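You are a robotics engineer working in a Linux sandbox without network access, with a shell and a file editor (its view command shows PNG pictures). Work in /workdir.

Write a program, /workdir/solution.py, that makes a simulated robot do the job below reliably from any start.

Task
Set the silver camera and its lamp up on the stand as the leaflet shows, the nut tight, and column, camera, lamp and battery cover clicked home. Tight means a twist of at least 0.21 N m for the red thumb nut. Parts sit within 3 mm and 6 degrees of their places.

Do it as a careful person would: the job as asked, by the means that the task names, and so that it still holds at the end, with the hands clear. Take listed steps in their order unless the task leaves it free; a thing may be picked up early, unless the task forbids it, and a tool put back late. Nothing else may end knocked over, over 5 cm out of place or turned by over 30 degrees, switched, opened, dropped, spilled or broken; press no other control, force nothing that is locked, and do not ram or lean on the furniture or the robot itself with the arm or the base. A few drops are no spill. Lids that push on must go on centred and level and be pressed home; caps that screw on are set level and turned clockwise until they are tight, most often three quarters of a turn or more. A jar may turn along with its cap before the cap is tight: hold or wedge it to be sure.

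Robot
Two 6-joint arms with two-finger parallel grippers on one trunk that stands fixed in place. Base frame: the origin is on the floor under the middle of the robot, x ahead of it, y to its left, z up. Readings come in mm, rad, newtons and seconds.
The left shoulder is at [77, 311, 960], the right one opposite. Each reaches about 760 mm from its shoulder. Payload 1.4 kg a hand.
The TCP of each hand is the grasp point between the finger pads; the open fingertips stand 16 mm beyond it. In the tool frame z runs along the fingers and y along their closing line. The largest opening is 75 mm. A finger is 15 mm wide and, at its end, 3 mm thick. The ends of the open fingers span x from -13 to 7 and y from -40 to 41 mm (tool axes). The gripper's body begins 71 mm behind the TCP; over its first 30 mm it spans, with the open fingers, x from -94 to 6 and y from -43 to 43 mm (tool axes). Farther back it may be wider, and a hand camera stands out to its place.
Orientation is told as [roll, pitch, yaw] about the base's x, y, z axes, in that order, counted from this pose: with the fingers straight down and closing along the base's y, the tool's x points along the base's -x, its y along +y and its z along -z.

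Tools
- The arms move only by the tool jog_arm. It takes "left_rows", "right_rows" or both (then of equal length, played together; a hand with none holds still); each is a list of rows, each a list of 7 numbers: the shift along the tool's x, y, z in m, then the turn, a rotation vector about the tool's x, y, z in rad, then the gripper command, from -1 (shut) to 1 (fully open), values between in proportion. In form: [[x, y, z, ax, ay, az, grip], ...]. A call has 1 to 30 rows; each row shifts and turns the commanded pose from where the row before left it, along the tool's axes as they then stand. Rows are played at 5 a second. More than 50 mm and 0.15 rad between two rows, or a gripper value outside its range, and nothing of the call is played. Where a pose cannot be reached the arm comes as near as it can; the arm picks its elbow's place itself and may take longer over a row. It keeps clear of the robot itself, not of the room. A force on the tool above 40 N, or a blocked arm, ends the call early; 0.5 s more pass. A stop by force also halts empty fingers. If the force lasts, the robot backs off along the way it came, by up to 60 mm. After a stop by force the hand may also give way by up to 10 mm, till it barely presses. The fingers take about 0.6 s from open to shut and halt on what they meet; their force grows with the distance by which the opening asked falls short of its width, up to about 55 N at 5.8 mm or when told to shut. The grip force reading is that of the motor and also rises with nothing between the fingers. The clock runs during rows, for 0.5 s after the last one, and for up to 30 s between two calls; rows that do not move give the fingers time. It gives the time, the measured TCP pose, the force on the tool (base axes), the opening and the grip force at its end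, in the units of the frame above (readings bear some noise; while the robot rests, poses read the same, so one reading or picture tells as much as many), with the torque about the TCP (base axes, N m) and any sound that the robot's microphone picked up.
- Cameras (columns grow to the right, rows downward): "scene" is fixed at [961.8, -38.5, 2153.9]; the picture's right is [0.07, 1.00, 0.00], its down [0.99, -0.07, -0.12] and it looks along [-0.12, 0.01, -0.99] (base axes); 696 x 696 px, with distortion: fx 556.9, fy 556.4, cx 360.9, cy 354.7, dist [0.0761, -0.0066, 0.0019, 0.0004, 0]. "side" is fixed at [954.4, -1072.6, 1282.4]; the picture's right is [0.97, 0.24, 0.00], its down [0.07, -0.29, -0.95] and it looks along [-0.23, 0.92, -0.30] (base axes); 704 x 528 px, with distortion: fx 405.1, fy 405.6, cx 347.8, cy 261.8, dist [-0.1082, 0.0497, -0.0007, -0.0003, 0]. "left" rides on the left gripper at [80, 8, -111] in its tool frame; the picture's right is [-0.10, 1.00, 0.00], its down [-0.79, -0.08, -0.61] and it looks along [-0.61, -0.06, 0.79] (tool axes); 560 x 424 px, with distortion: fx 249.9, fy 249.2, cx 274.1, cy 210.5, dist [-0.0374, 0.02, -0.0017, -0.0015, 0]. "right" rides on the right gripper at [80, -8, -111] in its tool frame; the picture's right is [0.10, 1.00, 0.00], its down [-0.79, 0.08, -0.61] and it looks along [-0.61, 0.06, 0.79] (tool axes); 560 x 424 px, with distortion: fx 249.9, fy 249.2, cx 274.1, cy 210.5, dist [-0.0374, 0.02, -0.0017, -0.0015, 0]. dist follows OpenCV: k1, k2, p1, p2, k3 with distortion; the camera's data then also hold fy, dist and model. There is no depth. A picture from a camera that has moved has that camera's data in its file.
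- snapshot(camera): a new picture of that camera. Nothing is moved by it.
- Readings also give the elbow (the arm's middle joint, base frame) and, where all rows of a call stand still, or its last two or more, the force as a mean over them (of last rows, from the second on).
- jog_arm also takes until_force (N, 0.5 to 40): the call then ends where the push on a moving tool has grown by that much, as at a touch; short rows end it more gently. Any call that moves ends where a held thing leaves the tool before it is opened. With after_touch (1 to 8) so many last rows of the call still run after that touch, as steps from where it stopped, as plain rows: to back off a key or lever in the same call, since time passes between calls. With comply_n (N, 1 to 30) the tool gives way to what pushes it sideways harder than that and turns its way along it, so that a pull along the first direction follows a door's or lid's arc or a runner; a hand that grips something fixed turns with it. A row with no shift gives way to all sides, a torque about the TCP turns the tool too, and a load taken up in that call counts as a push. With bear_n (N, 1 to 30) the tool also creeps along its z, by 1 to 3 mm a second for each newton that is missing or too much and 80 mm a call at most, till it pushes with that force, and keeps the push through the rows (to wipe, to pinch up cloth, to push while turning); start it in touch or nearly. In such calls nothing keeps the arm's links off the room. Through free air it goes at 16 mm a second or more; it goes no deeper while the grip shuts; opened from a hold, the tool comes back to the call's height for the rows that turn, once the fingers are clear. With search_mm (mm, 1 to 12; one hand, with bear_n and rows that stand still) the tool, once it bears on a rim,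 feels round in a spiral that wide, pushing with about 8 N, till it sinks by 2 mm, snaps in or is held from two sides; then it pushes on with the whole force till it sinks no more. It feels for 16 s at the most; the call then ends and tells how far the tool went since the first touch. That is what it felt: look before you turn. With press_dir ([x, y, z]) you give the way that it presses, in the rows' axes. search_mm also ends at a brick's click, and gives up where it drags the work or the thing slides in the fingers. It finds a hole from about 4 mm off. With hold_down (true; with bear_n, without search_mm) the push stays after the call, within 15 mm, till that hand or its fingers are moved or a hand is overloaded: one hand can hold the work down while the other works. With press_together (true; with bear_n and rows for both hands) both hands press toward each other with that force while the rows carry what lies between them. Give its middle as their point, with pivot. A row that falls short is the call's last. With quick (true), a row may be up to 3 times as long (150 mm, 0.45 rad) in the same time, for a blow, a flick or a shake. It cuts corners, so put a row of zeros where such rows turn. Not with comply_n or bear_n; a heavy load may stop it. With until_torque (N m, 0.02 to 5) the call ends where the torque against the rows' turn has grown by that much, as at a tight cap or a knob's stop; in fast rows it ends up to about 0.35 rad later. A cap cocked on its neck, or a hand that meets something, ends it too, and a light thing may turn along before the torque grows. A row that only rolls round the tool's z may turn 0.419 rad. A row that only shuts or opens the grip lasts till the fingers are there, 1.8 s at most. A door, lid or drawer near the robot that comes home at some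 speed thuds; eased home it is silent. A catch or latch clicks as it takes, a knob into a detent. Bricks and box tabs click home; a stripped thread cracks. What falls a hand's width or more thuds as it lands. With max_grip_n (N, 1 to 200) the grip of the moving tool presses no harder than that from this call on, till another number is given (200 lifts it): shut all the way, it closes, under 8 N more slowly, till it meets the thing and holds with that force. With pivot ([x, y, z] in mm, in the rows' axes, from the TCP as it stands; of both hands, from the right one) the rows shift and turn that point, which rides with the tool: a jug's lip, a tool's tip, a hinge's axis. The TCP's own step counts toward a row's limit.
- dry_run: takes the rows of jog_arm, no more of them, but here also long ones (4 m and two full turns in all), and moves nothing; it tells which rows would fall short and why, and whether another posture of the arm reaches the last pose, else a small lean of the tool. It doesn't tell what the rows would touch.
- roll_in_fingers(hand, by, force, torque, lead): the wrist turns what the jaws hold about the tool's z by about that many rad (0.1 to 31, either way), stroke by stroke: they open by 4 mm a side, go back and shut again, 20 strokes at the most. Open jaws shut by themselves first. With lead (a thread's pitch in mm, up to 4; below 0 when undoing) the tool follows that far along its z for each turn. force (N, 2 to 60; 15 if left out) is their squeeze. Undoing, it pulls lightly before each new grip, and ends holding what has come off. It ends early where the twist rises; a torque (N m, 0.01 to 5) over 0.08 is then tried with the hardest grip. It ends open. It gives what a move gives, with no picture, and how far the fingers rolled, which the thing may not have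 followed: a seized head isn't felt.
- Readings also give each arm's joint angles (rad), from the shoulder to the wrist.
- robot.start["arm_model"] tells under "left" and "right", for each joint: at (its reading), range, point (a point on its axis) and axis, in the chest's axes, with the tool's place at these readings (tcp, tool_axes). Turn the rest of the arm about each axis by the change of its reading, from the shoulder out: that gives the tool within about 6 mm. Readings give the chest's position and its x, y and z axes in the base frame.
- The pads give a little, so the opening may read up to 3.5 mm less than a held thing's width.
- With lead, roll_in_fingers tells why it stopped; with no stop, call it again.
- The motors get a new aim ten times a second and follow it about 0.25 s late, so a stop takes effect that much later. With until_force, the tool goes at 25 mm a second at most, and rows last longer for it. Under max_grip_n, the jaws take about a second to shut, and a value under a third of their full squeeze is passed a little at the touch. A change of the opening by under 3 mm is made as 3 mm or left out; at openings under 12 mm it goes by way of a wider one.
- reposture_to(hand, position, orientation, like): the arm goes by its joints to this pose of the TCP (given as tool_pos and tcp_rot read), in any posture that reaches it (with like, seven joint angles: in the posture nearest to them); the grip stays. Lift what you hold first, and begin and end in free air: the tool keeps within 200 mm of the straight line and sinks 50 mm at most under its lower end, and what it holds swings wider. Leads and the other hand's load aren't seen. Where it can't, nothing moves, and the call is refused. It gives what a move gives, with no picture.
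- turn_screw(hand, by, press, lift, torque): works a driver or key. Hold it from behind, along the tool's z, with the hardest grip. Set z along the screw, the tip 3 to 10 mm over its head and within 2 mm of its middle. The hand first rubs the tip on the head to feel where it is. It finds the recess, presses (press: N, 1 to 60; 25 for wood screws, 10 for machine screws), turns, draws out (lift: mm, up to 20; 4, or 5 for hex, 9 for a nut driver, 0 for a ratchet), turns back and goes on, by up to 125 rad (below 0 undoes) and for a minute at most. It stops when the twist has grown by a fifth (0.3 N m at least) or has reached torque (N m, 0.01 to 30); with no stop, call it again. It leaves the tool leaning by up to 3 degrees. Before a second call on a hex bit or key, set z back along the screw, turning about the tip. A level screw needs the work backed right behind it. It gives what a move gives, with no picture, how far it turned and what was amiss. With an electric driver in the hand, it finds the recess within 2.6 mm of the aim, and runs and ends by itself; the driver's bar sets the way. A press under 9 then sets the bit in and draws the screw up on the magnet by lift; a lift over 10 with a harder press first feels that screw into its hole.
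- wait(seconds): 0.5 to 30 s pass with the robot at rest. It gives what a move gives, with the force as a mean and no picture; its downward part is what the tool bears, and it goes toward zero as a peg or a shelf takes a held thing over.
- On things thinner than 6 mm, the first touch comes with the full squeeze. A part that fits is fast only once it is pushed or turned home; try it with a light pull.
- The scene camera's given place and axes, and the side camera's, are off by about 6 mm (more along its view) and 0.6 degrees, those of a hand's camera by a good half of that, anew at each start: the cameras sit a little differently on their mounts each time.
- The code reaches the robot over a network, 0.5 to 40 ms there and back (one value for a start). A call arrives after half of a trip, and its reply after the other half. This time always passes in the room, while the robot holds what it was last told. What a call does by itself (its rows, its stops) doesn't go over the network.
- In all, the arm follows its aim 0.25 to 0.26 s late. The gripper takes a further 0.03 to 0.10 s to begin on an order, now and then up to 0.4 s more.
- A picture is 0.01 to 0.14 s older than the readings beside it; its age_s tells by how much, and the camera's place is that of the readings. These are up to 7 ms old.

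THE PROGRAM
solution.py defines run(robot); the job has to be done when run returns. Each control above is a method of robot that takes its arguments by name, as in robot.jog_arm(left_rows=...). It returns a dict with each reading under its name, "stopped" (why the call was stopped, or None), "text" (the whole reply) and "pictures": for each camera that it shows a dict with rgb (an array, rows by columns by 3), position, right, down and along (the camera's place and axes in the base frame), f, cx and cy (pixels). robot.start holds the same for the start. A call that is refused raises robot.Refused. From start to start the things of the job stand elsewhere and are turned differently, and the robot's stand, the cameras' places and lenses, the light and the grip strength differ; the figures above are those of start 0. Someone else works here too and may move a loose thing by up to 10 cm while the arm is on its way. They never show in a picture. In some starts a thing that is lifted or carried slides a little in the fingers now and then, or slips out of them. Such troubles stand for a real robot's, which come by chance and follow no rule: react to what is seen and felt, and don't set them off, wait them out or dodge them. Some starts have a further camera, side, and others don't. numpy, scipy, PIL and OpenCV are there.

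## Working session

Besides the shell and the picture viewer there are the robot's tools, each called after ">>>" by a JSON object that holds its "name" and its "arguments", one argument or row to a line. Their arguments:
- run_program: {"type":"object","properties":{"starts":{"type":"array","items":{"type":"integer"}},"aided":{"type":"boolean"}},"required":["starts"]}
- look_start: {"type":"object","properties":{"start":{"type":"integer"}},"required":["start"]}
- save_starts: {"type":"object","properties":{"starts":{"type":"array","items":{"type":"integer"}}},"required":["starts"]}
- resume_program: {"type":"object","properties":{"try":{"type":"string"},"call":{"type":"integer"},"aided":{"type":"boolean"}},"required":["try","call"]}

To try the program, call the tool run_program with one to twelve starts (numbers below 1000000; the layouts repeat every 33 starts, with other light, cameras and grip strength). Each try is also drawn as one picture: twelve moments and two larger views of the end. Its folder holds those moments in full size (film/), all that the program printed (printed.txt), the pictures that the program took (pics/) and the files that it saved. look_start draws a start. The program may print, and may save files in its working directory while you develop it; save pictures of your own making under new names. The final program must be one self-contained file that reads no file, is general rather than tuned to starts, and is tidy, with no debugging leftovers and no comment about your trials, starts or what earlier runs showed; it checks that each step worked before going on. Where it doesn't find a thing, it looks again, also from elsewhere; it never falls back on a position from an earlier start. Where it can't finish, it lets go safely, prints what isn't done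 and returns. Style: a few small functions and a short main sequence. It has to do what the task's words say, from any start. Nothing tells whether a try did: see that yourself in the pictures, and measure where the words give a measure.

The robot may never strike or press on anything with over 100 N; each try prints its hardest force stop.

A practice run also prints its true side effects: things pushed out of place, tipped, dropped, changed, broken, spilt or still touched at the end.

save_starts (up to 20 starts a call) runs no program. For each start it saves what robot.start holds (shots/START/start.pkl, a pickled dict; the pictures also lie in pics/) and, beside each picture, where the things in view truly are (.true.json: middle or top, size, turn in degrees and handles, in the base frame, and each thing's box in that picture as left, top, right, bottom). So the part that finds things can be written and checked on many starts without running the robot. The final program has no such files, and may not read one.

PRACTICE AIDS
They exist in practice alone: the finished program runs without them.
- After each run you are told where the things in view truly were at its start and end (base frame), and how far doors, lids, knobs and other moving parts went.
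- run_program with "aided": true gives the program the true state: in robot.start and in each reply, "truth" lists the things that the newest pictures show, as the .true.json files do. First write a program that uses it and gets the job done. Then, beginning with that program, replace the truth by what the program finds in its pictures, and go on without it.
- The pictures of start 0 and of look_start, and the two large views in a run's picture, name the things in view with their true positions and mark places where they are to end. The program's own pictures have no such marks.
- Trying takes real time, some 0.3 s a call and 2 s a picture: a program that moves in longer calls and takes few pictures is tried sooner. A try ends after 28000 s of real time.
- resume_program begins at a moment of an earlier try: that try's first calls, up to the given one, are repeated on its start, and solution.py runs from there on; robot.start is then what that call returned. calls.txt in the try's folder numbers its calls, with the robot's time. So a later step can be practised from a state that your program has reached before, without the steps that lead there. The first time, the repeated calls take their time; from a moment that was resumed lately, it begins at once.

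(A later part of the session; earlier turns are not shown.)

```bash
cd /workdir && cat src/m_survey.py src/n_route.py
```

```text
# ---------------------------------------------------------------- the survey

WORK_AREA, ROOM_AREA = np.array([220, 760, -520, 560]), np.array([250, 950, -750, 750])
CELLS = np.array(list(itertools.product(range(280, 700, 50), range(-450, 480, 50), [TABLE + 12])), float)
VIEWPOINTS = np.array([shift(x, y, z) @ turn(Z, azimuth) @ turn(Y, -tilt) @ FINGERS_DOWN for x, y, z, azimuth, tilt in
                       RANDOM.uniform([230, -450, 870, -130, -25], [650, 450, 1010, 130, 60], (4000, 5))])
UNSEEN_THINGS = block(100, 2000, -1500, 1500, 0, TABLE + 60)
FINDABLE = ('foot', 'holder', 'bracket', 'lamp', 'camera', 'cover', 'nut', 'battery')


def overhead(bench):
    picture = bench.snapshot('scene')
    bench.fit_group(picture, bench.scene, SURE)
    return View(picture, bench.scene.place(), bench.hands())


def find_scenery(bench):
    """Find the large things that only stand in the way."""
    view, bench.scenery = overhead(bench), []
    for name in BYSTANDERS:
        bench.scenery += [(SHAPES[name], T) for score, T in find(view, KINDS[name], SHAPES[name], ROOM_AREA, bench.around())[:1] if score > .3]


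def look_for(bench, view, parts, area):
    """Search a view for parts, the large ones first, and note roughly where they are."""
    for large in (True, False):
        wanted = {p: bench.whole(p) for p in parts if (p.shape.radius > 80) == large}
        for part, (score, T) in find_all(view, wanted, area, bench.around(*wanted)).items():
            log('   found', part.name, '%.2f' % score, T[:3, 3])
            if part.known == MISSING or score > .3:
                part.lay(T, ROUGH)


def worth(point, eyes):
    """How much eyes at these places would learn about something at the point."""
    rays = eyes - point
    return np.minimum(230 ** 2 / (rays ** 2).sum(-1), 1.3) * np.interp(unit(rays)[..., 2], [.25, .5, .88, .97], [0, 1, 1, .6])


def novelty(point, eyes, views):
    """What is left of their worth after the given views."""
    left = np.ones(len(eyes))
    for view in views:
        left *= 1 - min(worth(point, view.eye), 1) * np.exp(6 * (unit(eyes - point) @ unit(view.eye - point) - 1))
    return left


def views_of(bench, views, point, *but):
    """The views that show a point, the best first, and what they are worth together."""
    views = sorted((v for v in views if v.shows(point[None], bench.around(*but))[0]), key=lambda v: -worth(point, v.eye))
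    return views, sum(worth(point, v.eye) * novelty(point, v.eye[None], views[:i])[0] for i, v in enumerate(views))


def wants(bench, views):
    """The points that need more looking at: how much more, the views of them so far, and what may hide them."""
    targets = [(p.centre(), 2.2 if p.name in ('bracket', 'lamp', 'camera') else 1.3, 1, [p]) for p in bench.kit.values() if p.known == ROUGH]
    if any(p.known == MISSING for p in bench.kit.values()):
        free = np.min([shape.gap(apply(inv(T), CELLS)) for shape, T, _ in bench.around()] + [CELLS[:, 2]], 0) > -5
        targets += [(cell, 1, .06, []) for cell in CELLS[free]]
    return [(point, weight, need - had, old, bench.around(*but)) for point, need, weight, but in targets
            for old, had in [views_of(bench, views, point, *but)] if had < need]


def best_viewpoint(bench, views, lens, tried):
    """The arm and posture from which most of what is wanted can be seen, or None."""
    options, targets = [], wants(bench, views)
    for arm in bench.arms:
        q, slack = arm.solve(VIEWPOINTS)
        some = np.setdiff1d(np.flatnonzero(slack > .15), tried)
        cameras, gain = VIEWPOINTS[some] @ arm.camera.T, np.zeros(len(some))
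        eyes, mount = cameras[:, :3, 3], View(lens[arm], arm.camera.T, [(shape, T, 8) for shape, T in gripper(np.eye(4), arm.opening)])
        for point, weight, lack, old, others in targets:
            seen = mount.shows(np.einsum('nji,nj->ni', VIEWPOINTS[some, :3, :3], point - VIEWPOINTS[some, :3, 3]), [], 45)
            for shape, T, _ in others:
                seen[seen] = ~shape.hides(apply(inv(T), point), apply(inv(T), eyes[seen]), 0)
            gain += seen * weight * np.minimum(worth(point, eyes) * novelty(point, eyes, old), lack + .3)
        best = np.argsort(-gain)[:200]
        room = clearance(carrying(arm, q[some[best]]), obstacles(bench, arm.held) + [UNSEEN_THINGS], 50)
        options += [(gain[i] * (.4 if arm.held else 1), arm, some[i], q[some[i]]) for i in best[room > 42][:1]]
    gain, *choice = max(options, key=lambda option: option[0], default=[0])
    return choice if gain > .06 else None


def lettering(view, T):
    """How much lighter the bracket, at the pose T in the camera's frame, is along its lettered front than along its back."""
    picture, rows = view.picture, [np.array([(x, y, 9.3) for x in np.r_[-78:-47, 48:79]]) for y in (-12, 12)]
    pixels = np.array([picture.project(apply(T, row)) for row in rows])
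    seen = picture.inside(pixels).all(0) & ~np.any([SHAPES['bracket'].hides(inv(T)[:3, 3], row + Z, 0) for row in rows], 0)
    front, rear = np.log(picture.read(picture.rgb.min(2), pixels) + 4)
    return seen @ np.clip(front - rear, -.5, .5) * unit(inv(T)[:3, 3])[2].clip(min=0) ** 2


def judge(bench, part, views):
    """Choose the pose of a roughly known part that best explains all views of it, or give it up as missing."""
    shape, others, poses, verdicts = bench.whole(part), bench.around(part), [part.place()], []
    views = views_of(bench, views, part.centre(), part)[0][:4]
    for view in views[:3]:
        for _, T in find(view, part.kind, shape, np.repeat(part.centre()[:2], 2) + [-24, 25] * 2, others)[:4]:
            if all(abs(apply(T, shape.corners) - apply(other, shape.corners)).max() > 5 for other in poses):
                poses.append(T)
    for T in poses:
        fits = [view.locate(shape, T, lying(part.name, shape, T, 2, 1.5) / 2 + spread(1.2, 1.2, 1.2, .7, .7, .7), others) for view in views]
        amounts, merits = np.array([(0, 0)] + [(fit.amount, fit.merit) for fit in fits if fit]).T
        letters = sum(lettering(view, fit.T) for view, fit in zip(views, fits) if fit) if part.name == 'bracket' else 0
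        if letters: log('     letters %.1f' % letters, T[:3, 0], '%.0f' % (amounts @ (merits - .25)))
        verdicts.append((amounts @ (merits - .25) + 2 * letters, amounts @ merits / (amounts.sum() + 1)))
    best = max(range(len(poses)), key=verdicts.__getitem__)
    log('   judge', part.name, len(views), 'best', best, *['%.0f/%.2f' % v for v in sorted(verdicts)[::-1][:3]], poses[best][:3, 3])
    if verdicts[best][1] < (.36 if part.name in ROUND else .28):
        part.lay(part.place(), MISSING)
    elif best or not part.parent:
        part.lay(poses[best], SURE)
        bench.spots.append(part.centre()[:2])
    else:
        part.known = SURE


def survey(bench):
    """Find every part that is missing or in doubt: from above, then with the hand cameras from several sides."""
    def having(known):
        return [p for p in bench.kit.values() if p.known == known]

    if len(having(SURE)) == len(bench.kit):
        return
    for arm in bench.arms:
        park(bench, arm)
    look_for(bench, overhead(bench), [p for p in having(MISSING) + having(ROUGH) if p.name in FINDABLE], WORK_AREA)
    views, tried, lens = [], [], {arm: Picture(bench.robot.start['pictures'][arm.side]) for arm in bench.arms}
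    while len(having(SURE)) < len(bench.kit):
        choice = len(tried) < 30 and best_viewpoint(bench, views, lens, tried)
        if choice:
            arm, index, q = choice
            tried.append(index)
            with contextlib.suppress(Trouble):
                park(bench, arm.other)
                go(bench, arm, q, [UNSEEN_THINGS])
                views += [view for view in [bench.look(arm, True)] if view.placed]
                for view in views[-1:]:
                    look_for(bench, view, having(MISSING), view.near(WORK_AREA, 330))
        unfinished = [point for point, *_ in wants(bench, views)] if choice else []
        for part in having(ROUGH):
            if not any(np.allclose(point, part.centre()) for point in unfinished):
                judge(bench, part, views)
        if not choice:
            return
# ---------------------------------------------------------------- from where a part lies to its seat, by one hand or both

MEETINGS = np.array([pose(p, R) for p, R in zip(RANDOM.uniform([330, -90, 990], [450, 90, 1110], (6000, 3)),
                                               Rotation.random(6000, random_state=0).as_matrix())])
POKES = np.array([turn(Z, azimuth) @ turn(Y, -tilt) @ FINGERS_DOWN @ shift(z=-16) for azimuth in range(-180, 180, 15) for tilt in (0, 20, 40, 55)])
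first_item = operator.itemgetter(0)


def share_seen(points, eyes, others):
    """For each eye, the share of the points that nothing hides from it."""
    seen = np.ones((len(points), len(eyes)), bool)
    for (row, point), (shape, T) in itertools.product(zip(seen, points), others):
        row[row] = ~shape.hides(apply(inv(T), point), apply(inv(T), eyes[row]), 0)
    return seen.mean(0)


def picking(arm, name, place, T, width, others):
    """For each hold, the cost of picking a part up with it; the hand's camera should see the part on the way."""
    costs = ease_of(arm, place @ T, wide(width), [back(0), back(45), up(35)], others)
    ok = np.isfinite(costs)
    if ok.any():
        eyes = (place @ T[ok] @ shift(z=-45) @ arm.camera.T)[:, :3, 3]
        costs[ok] += 2 * (1 - share_seen(apply(place, core(SHAPES[name])[::3]), eyes, others)) ** 2
    return costs


def ways_to_take(bench, name, place, others):
    """The holds with which a part at this place can be picked up, the best first."""
    grasps, turns, ways = GRASPS(name, False), turns_of(name), []
    T, width, own = (turns[:, None] @ grasps.T).reshape(-1, 4, 4), np.tile(grasps.width, len(turns)), np.tile(grasps.cost, len(turns))
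    for arm in bench.arms:
        costs = picking(arm, name, place, T, width, others) + own
        ways += [(costs[i], Hold(arm, T[i], width[i])) for i in np.flatnonzero(costs < np.inf)]
    return [hold for _, hold in sorted(ways, key=first_item)]


def placing(bench, arm, seat, T, width, held=False):
    """For each hold: the cost of seating the part with it, the turn to give the part, and the height to let go at. A hold already taken may be tight."""
    turns, costs = turns_of(seat.part.name), []
    poses = (seat.place() @ turns[:, None] @ T).reshape(-1, 4, 4)
    for height in seat.drops:
        moves = [up(height + (2 if held else -1.5 * seat.snaps)), lambda P: up(height)(back(40)(P)), up(seat.clear)]
        costs.append(ease_of(arm, poses, np.tile(eased(width), len(turns)), moves, obstacles(bench, seat.part), 0 if held else 2.4) + .03 * height)
    costs = np.reshape(costs, (-1, len(T)))
    height, which = np.divmod(costs.argmin(0), len(turns))
    return costs.min(0), turns[which], np.array(seat.drops)[height]


def beside(giver, T, width):
    """The cost of each of the other hand's holds while the giver still holds on."""
    side, gaps = giver.arm.other.side, np.full(len(T), 12.)
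    for mine, theirs, opening, other_opening in ((0, 0, eased(giver.width), wide(width)), (0, 22, giver.width, wide(width)),
                                                 (20, 0, eased(giver.width), width), (0, 45, giver.width, wide(width))):
        ok = gaps > 4
        hand = hand_obstacles(giver.arm.side, giver.T @ shift(z=-mine), opening)
        gaps[ok] = np.minimum(gaps[ok], clearance(hand_clouds(side, T[ok] @ shift(z=-theirs), other_opening[ok]), hand, 12, 4))
    return np.where(gaps > 4, .08 * (12 - gaps), np.inf)


def meeting(bench, part, giver, taker):
    """A pose of the part in free air at which both hands can hold it, or None."""
    solved = [hold.arm.solve(MEETINGS @ hold.T @ shift(z=-away)) for hold in (giver, taker) for away in (0, 45)]
    slack = np.min([slack for _, slack in solved], 0)
    for i in [i for i in np.argsort(-slack)[:25] if slack[i] > .15]:
        mine, theirs = (np.array([q[i] for q, _ in pair]) for pair in (solved[:2], solved[2:]))
        links = arm_obstacles(giver.arm, mine[0], giver.width)[-3:]
        if (clearance(arm_clouds(giver.arm, mine, 75), obstacles(bench, part)).min() > 25
                and clearance(arm_clouds(taker.arm, theirs, 75), obstacles(bench, part) + links).min() > 25):
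            return MEETINGS[i]
    return None


def likeliest(costs, count):
    """The indices of some of the cheapest options, shuffled a little so that they differ."""
    return [i for i in np.argsort(costs + RANDOM.uniform(0, .25, len(costs)))[:count] if np.isfinite(costs[i])]


def plan_route(bench, seat):
    """The holds, one after the other, by which a part gets to its seat (it may be in a hand already), or None."""
    name = seat.part.name
    return route_by(bench, seat, GRASPS(name, False)) or name in LAST_RESORT and route_by(bench, seat, GRASPS(name, True))


def route_by(bench, seat, grasps):
    part = seat.part
    turns = turns_of(part.name)
    T, width, own = (turns[:, None] @ grasps.T).reshape(-1, 4, 4), np.tile(grasps.width, len(turns)), np.tile(grasps.cost, len(turns))
    ends = {arm: np.tile(placing(bench, arm, seat, grasps.T, grasps.width)[0], len(turns)) for arm in bench.arms}

    def onward(giver, hand_overs):
        costs = own + (ends[giver.arm.other] if hand_overs == 1 else 0)
        some = np.array(likeliest(costs, 500), int)
        costs = costs[some] + beside(giver, T[some], width[some])
        for k in likeliest(costs, 12):
            taker = Hold(giver.arm.other, T[some[k]], width[some[k]])
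            place = meeting(bench, part, giver, taker)
            rest = None if place is None else onward(taker, 1) if hand_overs > 1 else (0, [])
            if rest:
                return costs[k] + rest[0] + .7, [taker._replace(meeting=place)] + rest[1]
        return None

    routes, firsts = [], []
    for arm in bench.arms:
        if arm.held is part:
            hold = Hold(arm, inv(part.T), arm.width)
            firsts.append((0, hold))
            routes.append((placing(bench, arm, seat, hold.T[None], np.array([hold.width]), True)[0][0], [hold]))
        elif arm.other.held is not part:
            costs = picking(arm, part.name, part.place(), T, width, obstacles(bench, part)) + own
            firsts += [(costs[i], Hold(arm, T[i], width[i])) for i in likeliest(costs, 14)]
            routes += [(costs[i] + ends[arm][i], [Hold(arm, T[i], width[i])]) for i in [np.argmin(costs + ends[arm])]]
    routes = [route for route in routes if np.isfinite(route[0])]
    for hand_overs in (1, 2):
        if not routes:
            found = ((cost, hold, onward(hold, hand_overs)) for cost, hold in sorted(firsts, key=first_item))
            routes = list(itertools.islice(((cost + rest[0], [hold] + rest[1]) for cost, hold, rest in found if rest), 5))
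    cost, route = min(routes, key=first_item, default=(0, []))
    log('ROUTE', part.name, '%.2f' % cost, *[x for h in route for x in (h.arm.side, h.width, (h.T @ inv(FINGERTIP))[:3, 3], h.T[:3, 2])])
    return route


def pushed(part, point, way):
    """Where a part on the table will be when a point of it has been pushed along the way."""
    T, corners = part.place(), apply(part.place(), part.shape.corners)
    sole = corners[corners[:, 2] < corners[:, 2].min() + 1]
    middle, grip = sole.mean(0), .6 * sole[:, :2].var(0).sum()
    for _ in range(8):
        lever = (point - middle)[:2]
        step = pose(point + way / 8) @ pose(R=rotation(Z * (lever[0] * way[1] - lever[1] * way[0]) / 8 / (grip + lever @ lever))) @ pose(-point)
        T, middle, point = step @ T, apply(step, middle), point + way / 8
    return T


def pushes(part):
    """Points low on the sides of a part, or on the raised edge of one that leans, each with the way to push there."""
    corners = apply(part.place(), part.shape.solids[0][1])
    low, high = corners.min(0), corners.max(0)
    first, sides, offsets = (0, 8, [0]) if part.name in ROUND else (heading(part.place()[:3, 0]), 4, [0, -.7, .7])
    for k, offset in itertools.product(range(sides), offsets):
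        ahead, across, _ = turn(Z, first + 360 * k / sides)[:3, :3].T
        depth, lateral = corners @ ahead, corners @ across
        height = max(min(max(low[2], TABLE) + 6, high[2]), corners[depth < depth.min() + 3, 2].min() - 3)
        point = ahead * depth.min() + across * (lateral.mean() + offset * np.ptp(lateral) / 2) + Z * height
        yield from ((point, ahead * length) for length in (25, 42))


def plan_push(bench, part):
    """The arm, the pose of its shut fingers and the push after which the part can best be taken, and the part's new pose."""
    start, options = part.place(), []
    others, nearest = obstacles(bench, part), min(part.centre()[0], bench.foot.centre()[0] - 130)
    for point, way in pushes(part):
        ends = np.array([pushed(part, point, way * share) for share in (.5, 1)])
        tipping = point[2] > TABLE + 11
        if clearance([(PART_CLOUDS[part.name], ends)], others[1:]).min() < 3 or apply(ends[1], part.shape.middle)[0] < nearest - 30 * tipping:
            continue
        tools = pose(point - 14 * unit(way)) @ POKES
        tools = tools[clearance(hand_clouds('left', pose(5 * unit(way)) @ tools, 0), [(part.shape, start)]) > 0]
        moves = [back(0), back(45), lambda P: pose(way + 7 * unit(way)) @ P]
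        cost, arm, tool = min(((costs.min(), arm, tools[costs.argmin()]) for arm in bench.arms if len(tools)
                               for costs in [ease_of(arm, tools, np.zeros(len(tools)), moves, others)]), key=first_item, default=(np.inf,) * 3)
        if cost < np.inf:
            gain = np.log(len(ways_to_take(bench, part.name, ends[1], others)) + .1) + 3 * tipping
            options.append((cost - gain, arm, tool, way + 7 * unit(way), ends[1]))
    require(options, 'no way to bring the %s to its place' % part.name)
    log('PUSH', part.name, [round(o[0], 1) for o in sorted(options, key=first_item)])
    return min(options, key=first_item)[1:]


def nudge(bench, part):
    """Push a part that no hand can take along the table, to where one can."""
    arm, tool, way, end = plan_push(bench, part)
    park(bench, arm.other)
    approach(bench, arm, part, inv(part.place()) @ tool, 0)
    arm.line(pose(way) @ arm.place(), step=4)
    part.lay(end, ROUGH)
    arm.line(pose(-way / 5) @ arm.place() @ shift(z=-40), step=8)


def hand_over(bench, taker):
    giver = taker.arm.other
    part = giver.held
    go(bench, giver, giver.solve(taker.meeting @ inv(part.T))[0])
    check_held(bench, giver)
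    grip(bench, taker.arm, part, taker.T, taker.width)
    giver.held = None
    withdraw(giver)
    check_held(bench, taker.arm)
    park(bench, giver)


def fetch(bench, seat):
    """Get the part into a hand that can seat it, and return that arm."""
    part, route = seat.part, plan_route(bench, seat)
    if not route:
        if isinstance(part.parent, Arm):
            put_down(bench, part.parent)
        elif not part.parent:
            nudge(bench, part)
        raise Trouble('no way to bring the %s to its place' % part.name)
    if not route[0].arm.held:
        pick_up(bench, part, route[0])
    for hold in route[1:]:
        hand_over(bench, hold)
    return route[-1].arm
```

```bash
cd /workdir && cat src/j_space.py src/k_grasp.py
```

```text
# ---------------------------------------------------------------- clearances and free paths

def surface(solids, spacing):
    """Points spread over the faces of convex solids."""
    points = []
    for _, corners in solids:
        for triangle in corners[ConvexHull(corners).simplices]:
            n = int(np.linalg.norm(triangle - np.roll(triangle, 1, 0), axis=1).max() / spacing * 1.5) + 1
            points.append(np.array([(i, j, n - i - j) for i in range(n + 1) for j in range(n + 1 - i)]) / n @ triangle)
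    points = np.concatenate([corners for _, corners in solids] + points)
    return points[np.unique((points / spacing).round(), axis=0, return_index=True)[1]]


class Cloud:
    """Balls that move together."""

    def __init__(self, points, sizes):
        self.points = np.array(points, float)
        self.sizes = sizes + np.zeros(len(self.points))
        self.middle = (self.points.min(0) + self.points.max(0)) / 2
        self.radius = (np.linalg.norm(self.points - self.middle, axis=1) + self.sizes).max()

    def gap(self, points):
        return (cdist(points, self.points) - self.sizes).min(1)

    def hides(self, eye, points, grow):
        rays = points - eye
        along = np.clip(rays @ (self.points - eye).T / (rays * rays).sum(1)[:, None], 0, 1)
        return (((eye + along[..., None] * rays[:, None] - self.points) ** 2).sum(2) < (self.sizes + grow) ** 2).any(1)


def finger_clouds(side):
    tip, root = surface(FINGERS[side].solids[:2], 3.5), surface(FINGERS[side].solids[2:5], 8)
    return [Cloud(tip, 0), Cloud(root, np.clip(-.1 * (root[:, 2] + 15), 0, 4))]


def camera_cloud(mount):
    box = apply(mount, [0, 0, -14])
    return Cloud(np.linspace(box, [-10, 0, -135], 7), [27] + [13] * 6)


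def link_clouds(chain):
    p = chain.points
    return {1: Cloud(np.linspace(p[1], p[2], 8), 52), 2: Cloud(np.linspace(p[2], p[3], 8), np.linspace(66, 48, 8)),
            3: Cloud([p[3], chain.wrist, p[4], p[4] + 22 * unit(p[4] - chain.wrist)], [48, 42, 44, 40])}


FINGER_CLOUDS = {side: finger_clouds(side) for side in FINGERS}
PALM_CLOUD = Cloud(surface(PALM.solids, 14), 5)
CAMERA_CLOUDS = {side: camera_cloud(mount) for side, mount in MOUNT.items()}
PART_CLOUDS = {name: Cloud(surface(shape.solids, 5), 0) for name, shape in SHAPES.items() if name not in BYSTANDERS}


def block(*limits):
    shape = Shape()
    shape.solid(box_corners(*limits))
    return shape.done(), np.eye(4)


FURNITURE = [block(100, 2000, -1500, 1500, 0, TABLE - 1.5), block(-200, 135, -400, 400, 850, 925), block(-200, 70, -70, 70, 0, 1600)]


def hand_clouds(side, T, opening):
    """The clouds of a hand at the tool poses T, each with its poses."""
    clouds = [(PALM_CLOUD, T), (CAMERA_CLOUDS[side], T)]
    for finger, pieces in FINGER_CLOUDS.items():
        moved = T.copy()
        moved[:, :3, 3] += T[:, :3, 1] * finger * np.reshape(opening, (-1, 1)) / 2
        clouds += [(cloud, moved) for cloud in pieces]
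    return clouds


def hand_obstacles(side, T, opening):
    return gripper(T, opening) + [(CAMERA_CLOUDS[side], T)]


def arm_clouds(arm, q, opening):
    links = arm.parent.place() @ arm.chain.links(q + arm.angles - arm.q)
    return hand_clouds(arm.side, links[:, 5] @ arm.chain.tool, opening) + [(c, links[:, j]) for j, c in arm.links.items() if j > 1]


def arm_obstacles(arm, q, opening):
    links = arm.parent.place() @ arm.chain.links(q + arm.angles - arm.q)
    return hand_obstacles(arm.side, links[5] @ arm.chain.tool, opening) + [(c, links[j]) for j, c in arm.links.items()]


def body(arm):
    return arm_obstacles(arm, arm.q, arm.opening)


def carrying(arm, q):
    """The clouds of an arm and of what it holds."""
    return arm_clouds(arm, q, arm.opening) + ([(PART_CLOUDS[arm.held.name], arm.pose_at(q) @ arm.held.T)] if arm.held else [])


def clearance(clouds, obstacles, most=30., least=-1.):
    """For each pose of the clouds, the gap to the nearest obstacle; it is exact only between least and most."""
    gaps = np.full(len(clouds[0][1]), float(most))
    middles = np.concatenate([T[:, :3, :3] @ cloud.middle + T[:, :3, 3] for cloud, T in clouds])
    for obstacle, place in obstacles if len(gaps) else ():
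        back = inv(place)
        for (cloud, T), rough in zip(clouds, obstacle.gap(apply(back, middles)).reshape(len(clouds), -1)):
            near = np.flatnonzero((rough - cloud.radius < gaps) & (gaps > least))
            for some in np.split(near, range(200, len(near), 200)) if len(near) else ():
                M = back @ T[some]
                points = cloud.points @ M[:, :3, :3].transpose(0, 2, 1) + M[:, None, :3, 3]
                gaps[some] = np.minimum(gaps[some], (obstacle.gap(points.reshape(-1, 3)).reshape(len(some), -1) - cloud.sizes).min(1))
    return gaps


JOINT_REACH = np.array([500, 500, 420, 250, 200, 110])
RANDOM = np.random.default_rng(0)


def travel(a, b):
    """About how far (mm) the hand goes between two postures."""
    return np.linalg.norm((a - b) * JOINT_REACH, axis=-1)


def plan_path(arm, goal, obstacles, margin):
    """Postures that lead to the goal with a margin to spare: straight if that is free, else by two random trees."""
    def room(q):
        return clearance(carrying(arm, q), obstacles, margin + 1)

    def advance(a, b):
        """How far the straight way from a to b is free, and whether that is all of it."""
        q = np.linspace(a, b, int(travel(a, b) / 12) + 2)
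        needed = np.minimum(ends[0] + margin / 130 * travel(q, arm.q), ends[1] + margin / 130 * travel(q, goal)).clip(max=margin)
        for i in range(1, len(q), 12):
            blocked = room(q[i:i + 12]) < needed[i:i + 12]
            if blocked.any():
                return q[max(i + blocked.argmax() - 2, 0)], False
        return b, True

    def grow(tree, target):
        branch = tree[travel(np.array([branch[-1] for branch in tree]), target).argmin()]
        end, arrived = advance(branch[-1], target)
        tree.append(branch + [end])
        return arrived

    ends = np.minimum(room(np.array([arm.q, goal])) - 3, margin / 2)
    trees = [[arm.q]], [[goal]]
    met = grow(trees[0], goal) and grow(trees[1], goal)
    for k in range(300):
        if met:
            break
        target = arm.q + np.clip(RANDOM.uniform(-.4, 1.4), 0, 1) * (goal - arm.q)
        target += (RANDOM.normal(size=6) * [.3, .3, .3, .5, .4, .5] + [0, -.3, 0, 0, 0, 0]) * RANDOM.uniform(.3, .8 + k / 150)
        if arm.solve(arm.pose_at(target))[1] > .08:
            grow(trees[k % 2], target)
            met = grow(trees[1 - k % 2], trees[k % 2][-1][-1])
    if not met:
        return None
    corners = trees[0][-1] + trees[1][-1][-2::-1]
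    for _ in range(2 if len(corners) > 3 else 1):
        corners = [a + s * (b - a) for a, b in zip(corners, corners[1:]) for s in (0, .5)] + [goal]
        short = [0]
        while short[-1] < len(corners) - 1:
            short.append(next((j for j in range(len(corners) - 1, short[-1] + 1, -1) if advance(corners[short[-1]], corners[j])[1]), short[-1] + 1))
        corners = [corners[j] for j in short]
    return [np.linspace(a, b, int(travel(a, b) / 12) + 2)[1:] for a, b in zip(corners, corners[1:])]
# ---------------------------------------------------------------- grasps

PAD = np.array([(x, 0, z) for z in np.arange(-12, 16.5, 2) for x in np.arange(6, -26, -2) if x > -9.4 - .7 * (11 - z)])
FINGERTIP = shift(z=-12)

# For each part: the axis that the fingers close along, the width there, and places for the fingertips.
HOLDS = {
    'column': [(X, 22, [(0, 0, z) for z in (25, 55, 78, 90)]), (Y, 16, [(0, 0, z) for z in (25, 55, 78, 90)])],
    'bracket': [(Y, 36, [(x, 0, z) for x in (0, -14, 14, -32, 32) for z in (1, 9)]),
                (Z, 9, [(x, y, 4.5) for x in (-28, 28) for y in (-3, 3)])],
    'nut': [(X, 30, [(0, y, 10) for y in (-4, 0, 4)])],
    'lamp': [(X, 69.5, [(0, y, z) for y in (1, 6) for z in (20, 40, 52, 58, 62)]),
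             (Y, 29, [(x, .4, z) for x in (-12, -6, 0, 6, 12) for z in (50, 57)]),
             (Z, 70, [(x, y, 35) for x in (-24, 0, 24) for y in (-4, 2)])],
    'camera': [(Y, 31, [(-18, 0, 44), (-18, 0, 36), (-25, 0, 42), (-30, 0, 30), (40, 0, 45)]),
               (Z, 57.7, [(x, y, 28.8) for x in (-16, 0, 16, 30) for y in (-4, 2)])],
    'cover': [(Y, 26, [(x, 0, z) for x in (-16, -5, 0, 5, 16) for z in (7.3, 9.3, 11.3)]),
              (X, 58, [(0, y, z) for y in (-4, 0, 4) for z in (7.3, 9.3, 11.3, 12.8)]), (Z, 13.6, [(x, 0, 6.8) for x in (-16, 0, 16)])],
    'battery': [(X, 14, [(0, y, z) for y in (0, 3) for z in (10, 24, 34, 39)])],
    'filter': [(Y, 3, [(-3, 0, 73), (3, 0, 73), (-22, 0, 50), (22, 0, 50)]), (X, 21, [(0, y, 73) for y in (-3, 3)]), (X, 64, [(0, 0, 35)])],
    'diffuser': [(Y, 3, [(-3, 0, 88), (3, 0, 88), (-22, 0, 50), (22, 0, 50)]), (X, 21, [(0, y, 86) for y in (-3, 3)]), (X, 64, [(0, 0, 35)])],
}
LENS = 32.7
LAST_RESORT = {'camera': [(rotation(Y * a * DEG) @ X, LENS, [(11.7, y, 27.3) for y in (-25.8, -27.5)]) for a in range(0, 180, 15)]}
SYMMETRY = {'column': 2, 'cover': 2, 'filter': 2, 'diffuser': 2, **ROUND}


def turns_of(name):
    """The turns about its own axis that leave a part looking the same."""
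    count = SYMMETRY.get(name, 1)
    return np.array([turn(Z, 360 * k / count) for k in range(count)])


class Grasps:
    """Ways to hold a part: tool poses in the part's frame, with the width held and a cost for a poor hold."""

    def __init__(self, name, desperate):
        shape, found = SHAPES[name], []
        for axis, width, tips in HOLDS[name] + LAST_RESORT.get(name, []) * desperate:
            across = X if axis is Y else Y
            frames = [pose(tip, np.c_[np.cross(way * axis, across), way * axis, across]) @ turn(Y, a) @ FINGERTIP
                      for tip in tips for way in (1, -1) for a in np.arange(0, 360, 7.5)]
            found += [(T, width) for T in frames]
        T, width = map(np.array, zip(*found))
        part = [(shape, np.eye(4))]
        free = np.min([clearance(hand_clouds('left', T @ shift(z=-back), wide(width)), part, 4) for back in (0, 15, 35)], 0)
        fits = (free > 1) & (clearance(hand_clouds('left', T, width + 2), part, 4) > .3)
        fits[fits] = clearance(hand_clouds('left', T[fits] @ shift(z=-33), wide(width[fits]) - 14), part, 4) > 2
        T, width, free = (a[fits] for a in (T, width, free))
        pads = [(PAD + Y * side * width[:, None, None] / 2) @ T[:, :3, :3].transpose(0, 2, 1) + T[:, None, :3, 3] for side in (1, -1)]
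        touch = np.all([shape.gap(p.reshape(-1, 3)).reshape(len(T), -1) < 1.2 for p in pads], 0)
        area = touch.sum(1)
        centre = np.einsum('nk,nki->ni', touch, (pads[0] + pads[1]) / 2) / area.clip(min=1)[:, None]
        brushes = np.any([clearance(hand_clouds('left', T @ shift(x), width + 2), part, 4) < .3 for x in (-2.5, 2.5)], 0)
        cost = (2.5 / np.sqrt(area.clip(min=1)) + .1 * (4 - free) + .9 * (width > 65) + .8 * brushes
                + .015 * np.linalg.norm(centre[:, :2], axis=1))
        self.T, self.width, self.centre, self.cost = (a[area >= 4] for a in (T, width, centre, cost))


def wide(width):
    """The opening with which to come at a part."""
    return np.minimum(np.maximum(width + 16, 22), 75)


def eased(width):
    """The opening with which to leave a part."""
    return np.minimum(np.maximum(width + 9, 14), 75)


GRASPS = functools.lru_cache(None)(Grasps)


def ease_of(arm, T, opening, moves, obstacles, least=2.4):
    """The cost of having the tool at each pose T, and at these moves from it; infinite without the least gap (mm)."""
    poses = [move(T) for move in moves]
    postures, slack = map(np.array, zip(*[arm.solve(P) for P in poses]))
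    cost = np.where(slack.min(0) > .025 + .02 * least, 2 * (.25 - slack.min(0)).clip(min=0), np.inf)
    gap = np.full(len(T), 12.)
    for q in postures:
        ok = np.isfinite(cost) & (gap > least)
        gap[ok] = np.minimum(gap[ok], clearance(arm_clouds(arm, q[ok], opening[ok]), obstacles, 12, least))
    return np.where(gap > least, cost + .04 * (12 - gap), np.inf)


def back(distance):
    return lambda T: T @ shift(z=-distance)


def up(distance):
    return lambda T: shift(z=distance) @ T
```

```bash
cd /workdir && ls runs/059_start92 runs/059_start92/film | head -40; ls shots | tr '\n' ' '; cat m.py p2.py
```

```text
runs/059_start92:
calls.txt
film
film.png
pics
printed.txt
solution.py

runs/059_start92/film:
00_0s.png
01_54s.png
02_92s.png
03_172s.png
04_256s.png
05_318s.png
06_444s.png
07_549s.png
08_752s.png
09_1029s.png
10_1142s.png
11_1284s.png
0 1 10 11 12 13 14 15 16 17 18 19 2 20 21 22 23 24 25 26 27 28 29 3 30 31 32 33 34 35 36 37 38 39 4 5 6 7 8 9 import sys,cv2,numpy as np,glob
# m.py RUN n1 n2 ... : montage of debug pictures
d=sorted(glob.glob('/workdir/runs/'+sys.argv[1]+'*'))[-1]; ims=[]
for a in sys.argv[2:]:
    n,*c=a.split(':'); im=cv2.imread(d+'/o%03d.jpg'%int(n))
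    if c: x,y,w=map(int,c[0].split(',')); im=im[max(y-w*3//8,0):max(y-w*3//8,0)+w*3//4,max(x-w//2,0):max(x-w//2,0)+w]
    im=cv2.resize(im,(640,484),interpolation=cv2.INTER_AREA); cv2.putText(im,n,(5,25),0,.8,(0,255,255),2); ims.append(im)
k=2 if len(ims) in(2,4) else min(3,len(ims))
while len(ims)%k: ims.append(ims[0]*0)
cv2.imwrite('/workdir/v/a.png',np.vstack([np.hstack(ims[i:i+k]) for i in range(0,len(ims),k)]))
from sol import *
import sol
sol.log=lambda *a:None
def scenery(s):
    f=f'ck/scenery{s}.pkl'
    if not os.path.exists(f):
        pic=Picture(Fake(s).start['pictures']['scene']); view=View(pic,pic.told,[]); out=[]
        for n in BYSTANDERS: out+=[(n,T) for q,T in find(view,KINDS[n],SHAPES[n],ROOM_AREA,[(SHAPES[m],T,1) for m,T in out])[:1] if q>.3]
        F=find(view,KINDS['foot'],SHAPES['foot'],WORK_AREA,[(SHAPES[m],T,1) for m,T in out])[0][1]; off=pose(truth_poses(s)['foot'][:3,3]-F[:3,3])
        pickle.dump([(n,off@T) for n,T in out],open(f,'wb'))
    return [(SHAPES[n],T) for n,T in pickle.load(open(f,'rb'))]
def setup(s,upto=0):
    B=Bench(Fake(s)); P=from_truth(B,s); B.scenery=scenery(s)
    for a in B.arms: a.errors[:]=0; a.correct(np.zeros(24))
    if P['foot'].T[0,1]<0: P['foot'].T=P['foot'].T@turn(Z,180)
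    seats=seats_of(P); B.spots=[p.centre()[:2] for p in P.values() if p.name not in IN_HOLDER]
    for seat in seats[:upto]: seat.part.reset(seat.base,seat.T,np.zeros((6,6)))
    return B,P,seats
if __name__=='__main__':
  only=os.environ.get('ONLY')
  for s in map(int,sys.argv[1:]):
    B,P,seats=setup(s); line='%2d %d,%4d'%(s,*P['foot'].T[:2,3]); t=time.time()
    for seat in seats:
        p=seat.part
        if not only or p.name in only:
          line+=' '+p.name[:3]+('_' if p.place()[2,2]<.5 else ':')
          r=plan_route(B,seat)
          if r: line+=''.join('%s%d'%(h.arm.side[0].upper(),h.width) for h in r)
          else:
            g=GRASPS(p.name,True); S=turns_of(p.name); T=(S[:,None]@g.T).reshape(-1,4,4); w=np.tile(g.width,len(S))
            line+='!!'+''.join((a.side[0]+'p')*int(np.isfinite(picking(a,p.name,p.place(),T,w,obstacles(B,p))).any())+(a.side[0]+'q')*int(np.isfinite(placing(B,a,seat,g.T,g.width)[0]).any()) for a in B.arms)
        p.reset(seat.base,seat.T,np.zeros((6,6)))
        if p.name=='nut' and (not only or 'nut' in only):
            try: a,h=plan_strokes(B,p); line+='/%s%d'%(a.side[0],len(h))
            except Trouble: line+='/!!'
    print(line,'%.0fs'%(time.time()-t),flush=True)
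```

```bash
cd /workdir && rm -f v/a.png && python - <<'E'
import cv2,numpy as np,glob
ims=[]
for s in (92,93):
    f=sorted(glob.glob(f'runs/059_start{s}/pics/*scene.png'))[-1]; im=cv2.imread(f); print(f,im.shape)
    im=im[60:330,130:490]; ims.append(cv2.resize(im,None,fx=2.4,fy=2.4,interpolation=cv2.INTER_CUBIC))
cv2.imwrite('v/a.png',np.hstack(ims))
E
ONLY=battery python p2.py 26 27; du -sh runs; df -h /workdir | tail -1
```

```text
runs/059_start92/pics/008_scene.png (696, 696, 3)
runs/059_start93/pics/989_scene.png (696, 696, 3)
26 517, -10 bat:R14 bat:R14 3s
27 534, -15 bat:R14 bat:R14 2s
3.0G	runs
/dev/vda        252G  5.0G   77G   7% /
```

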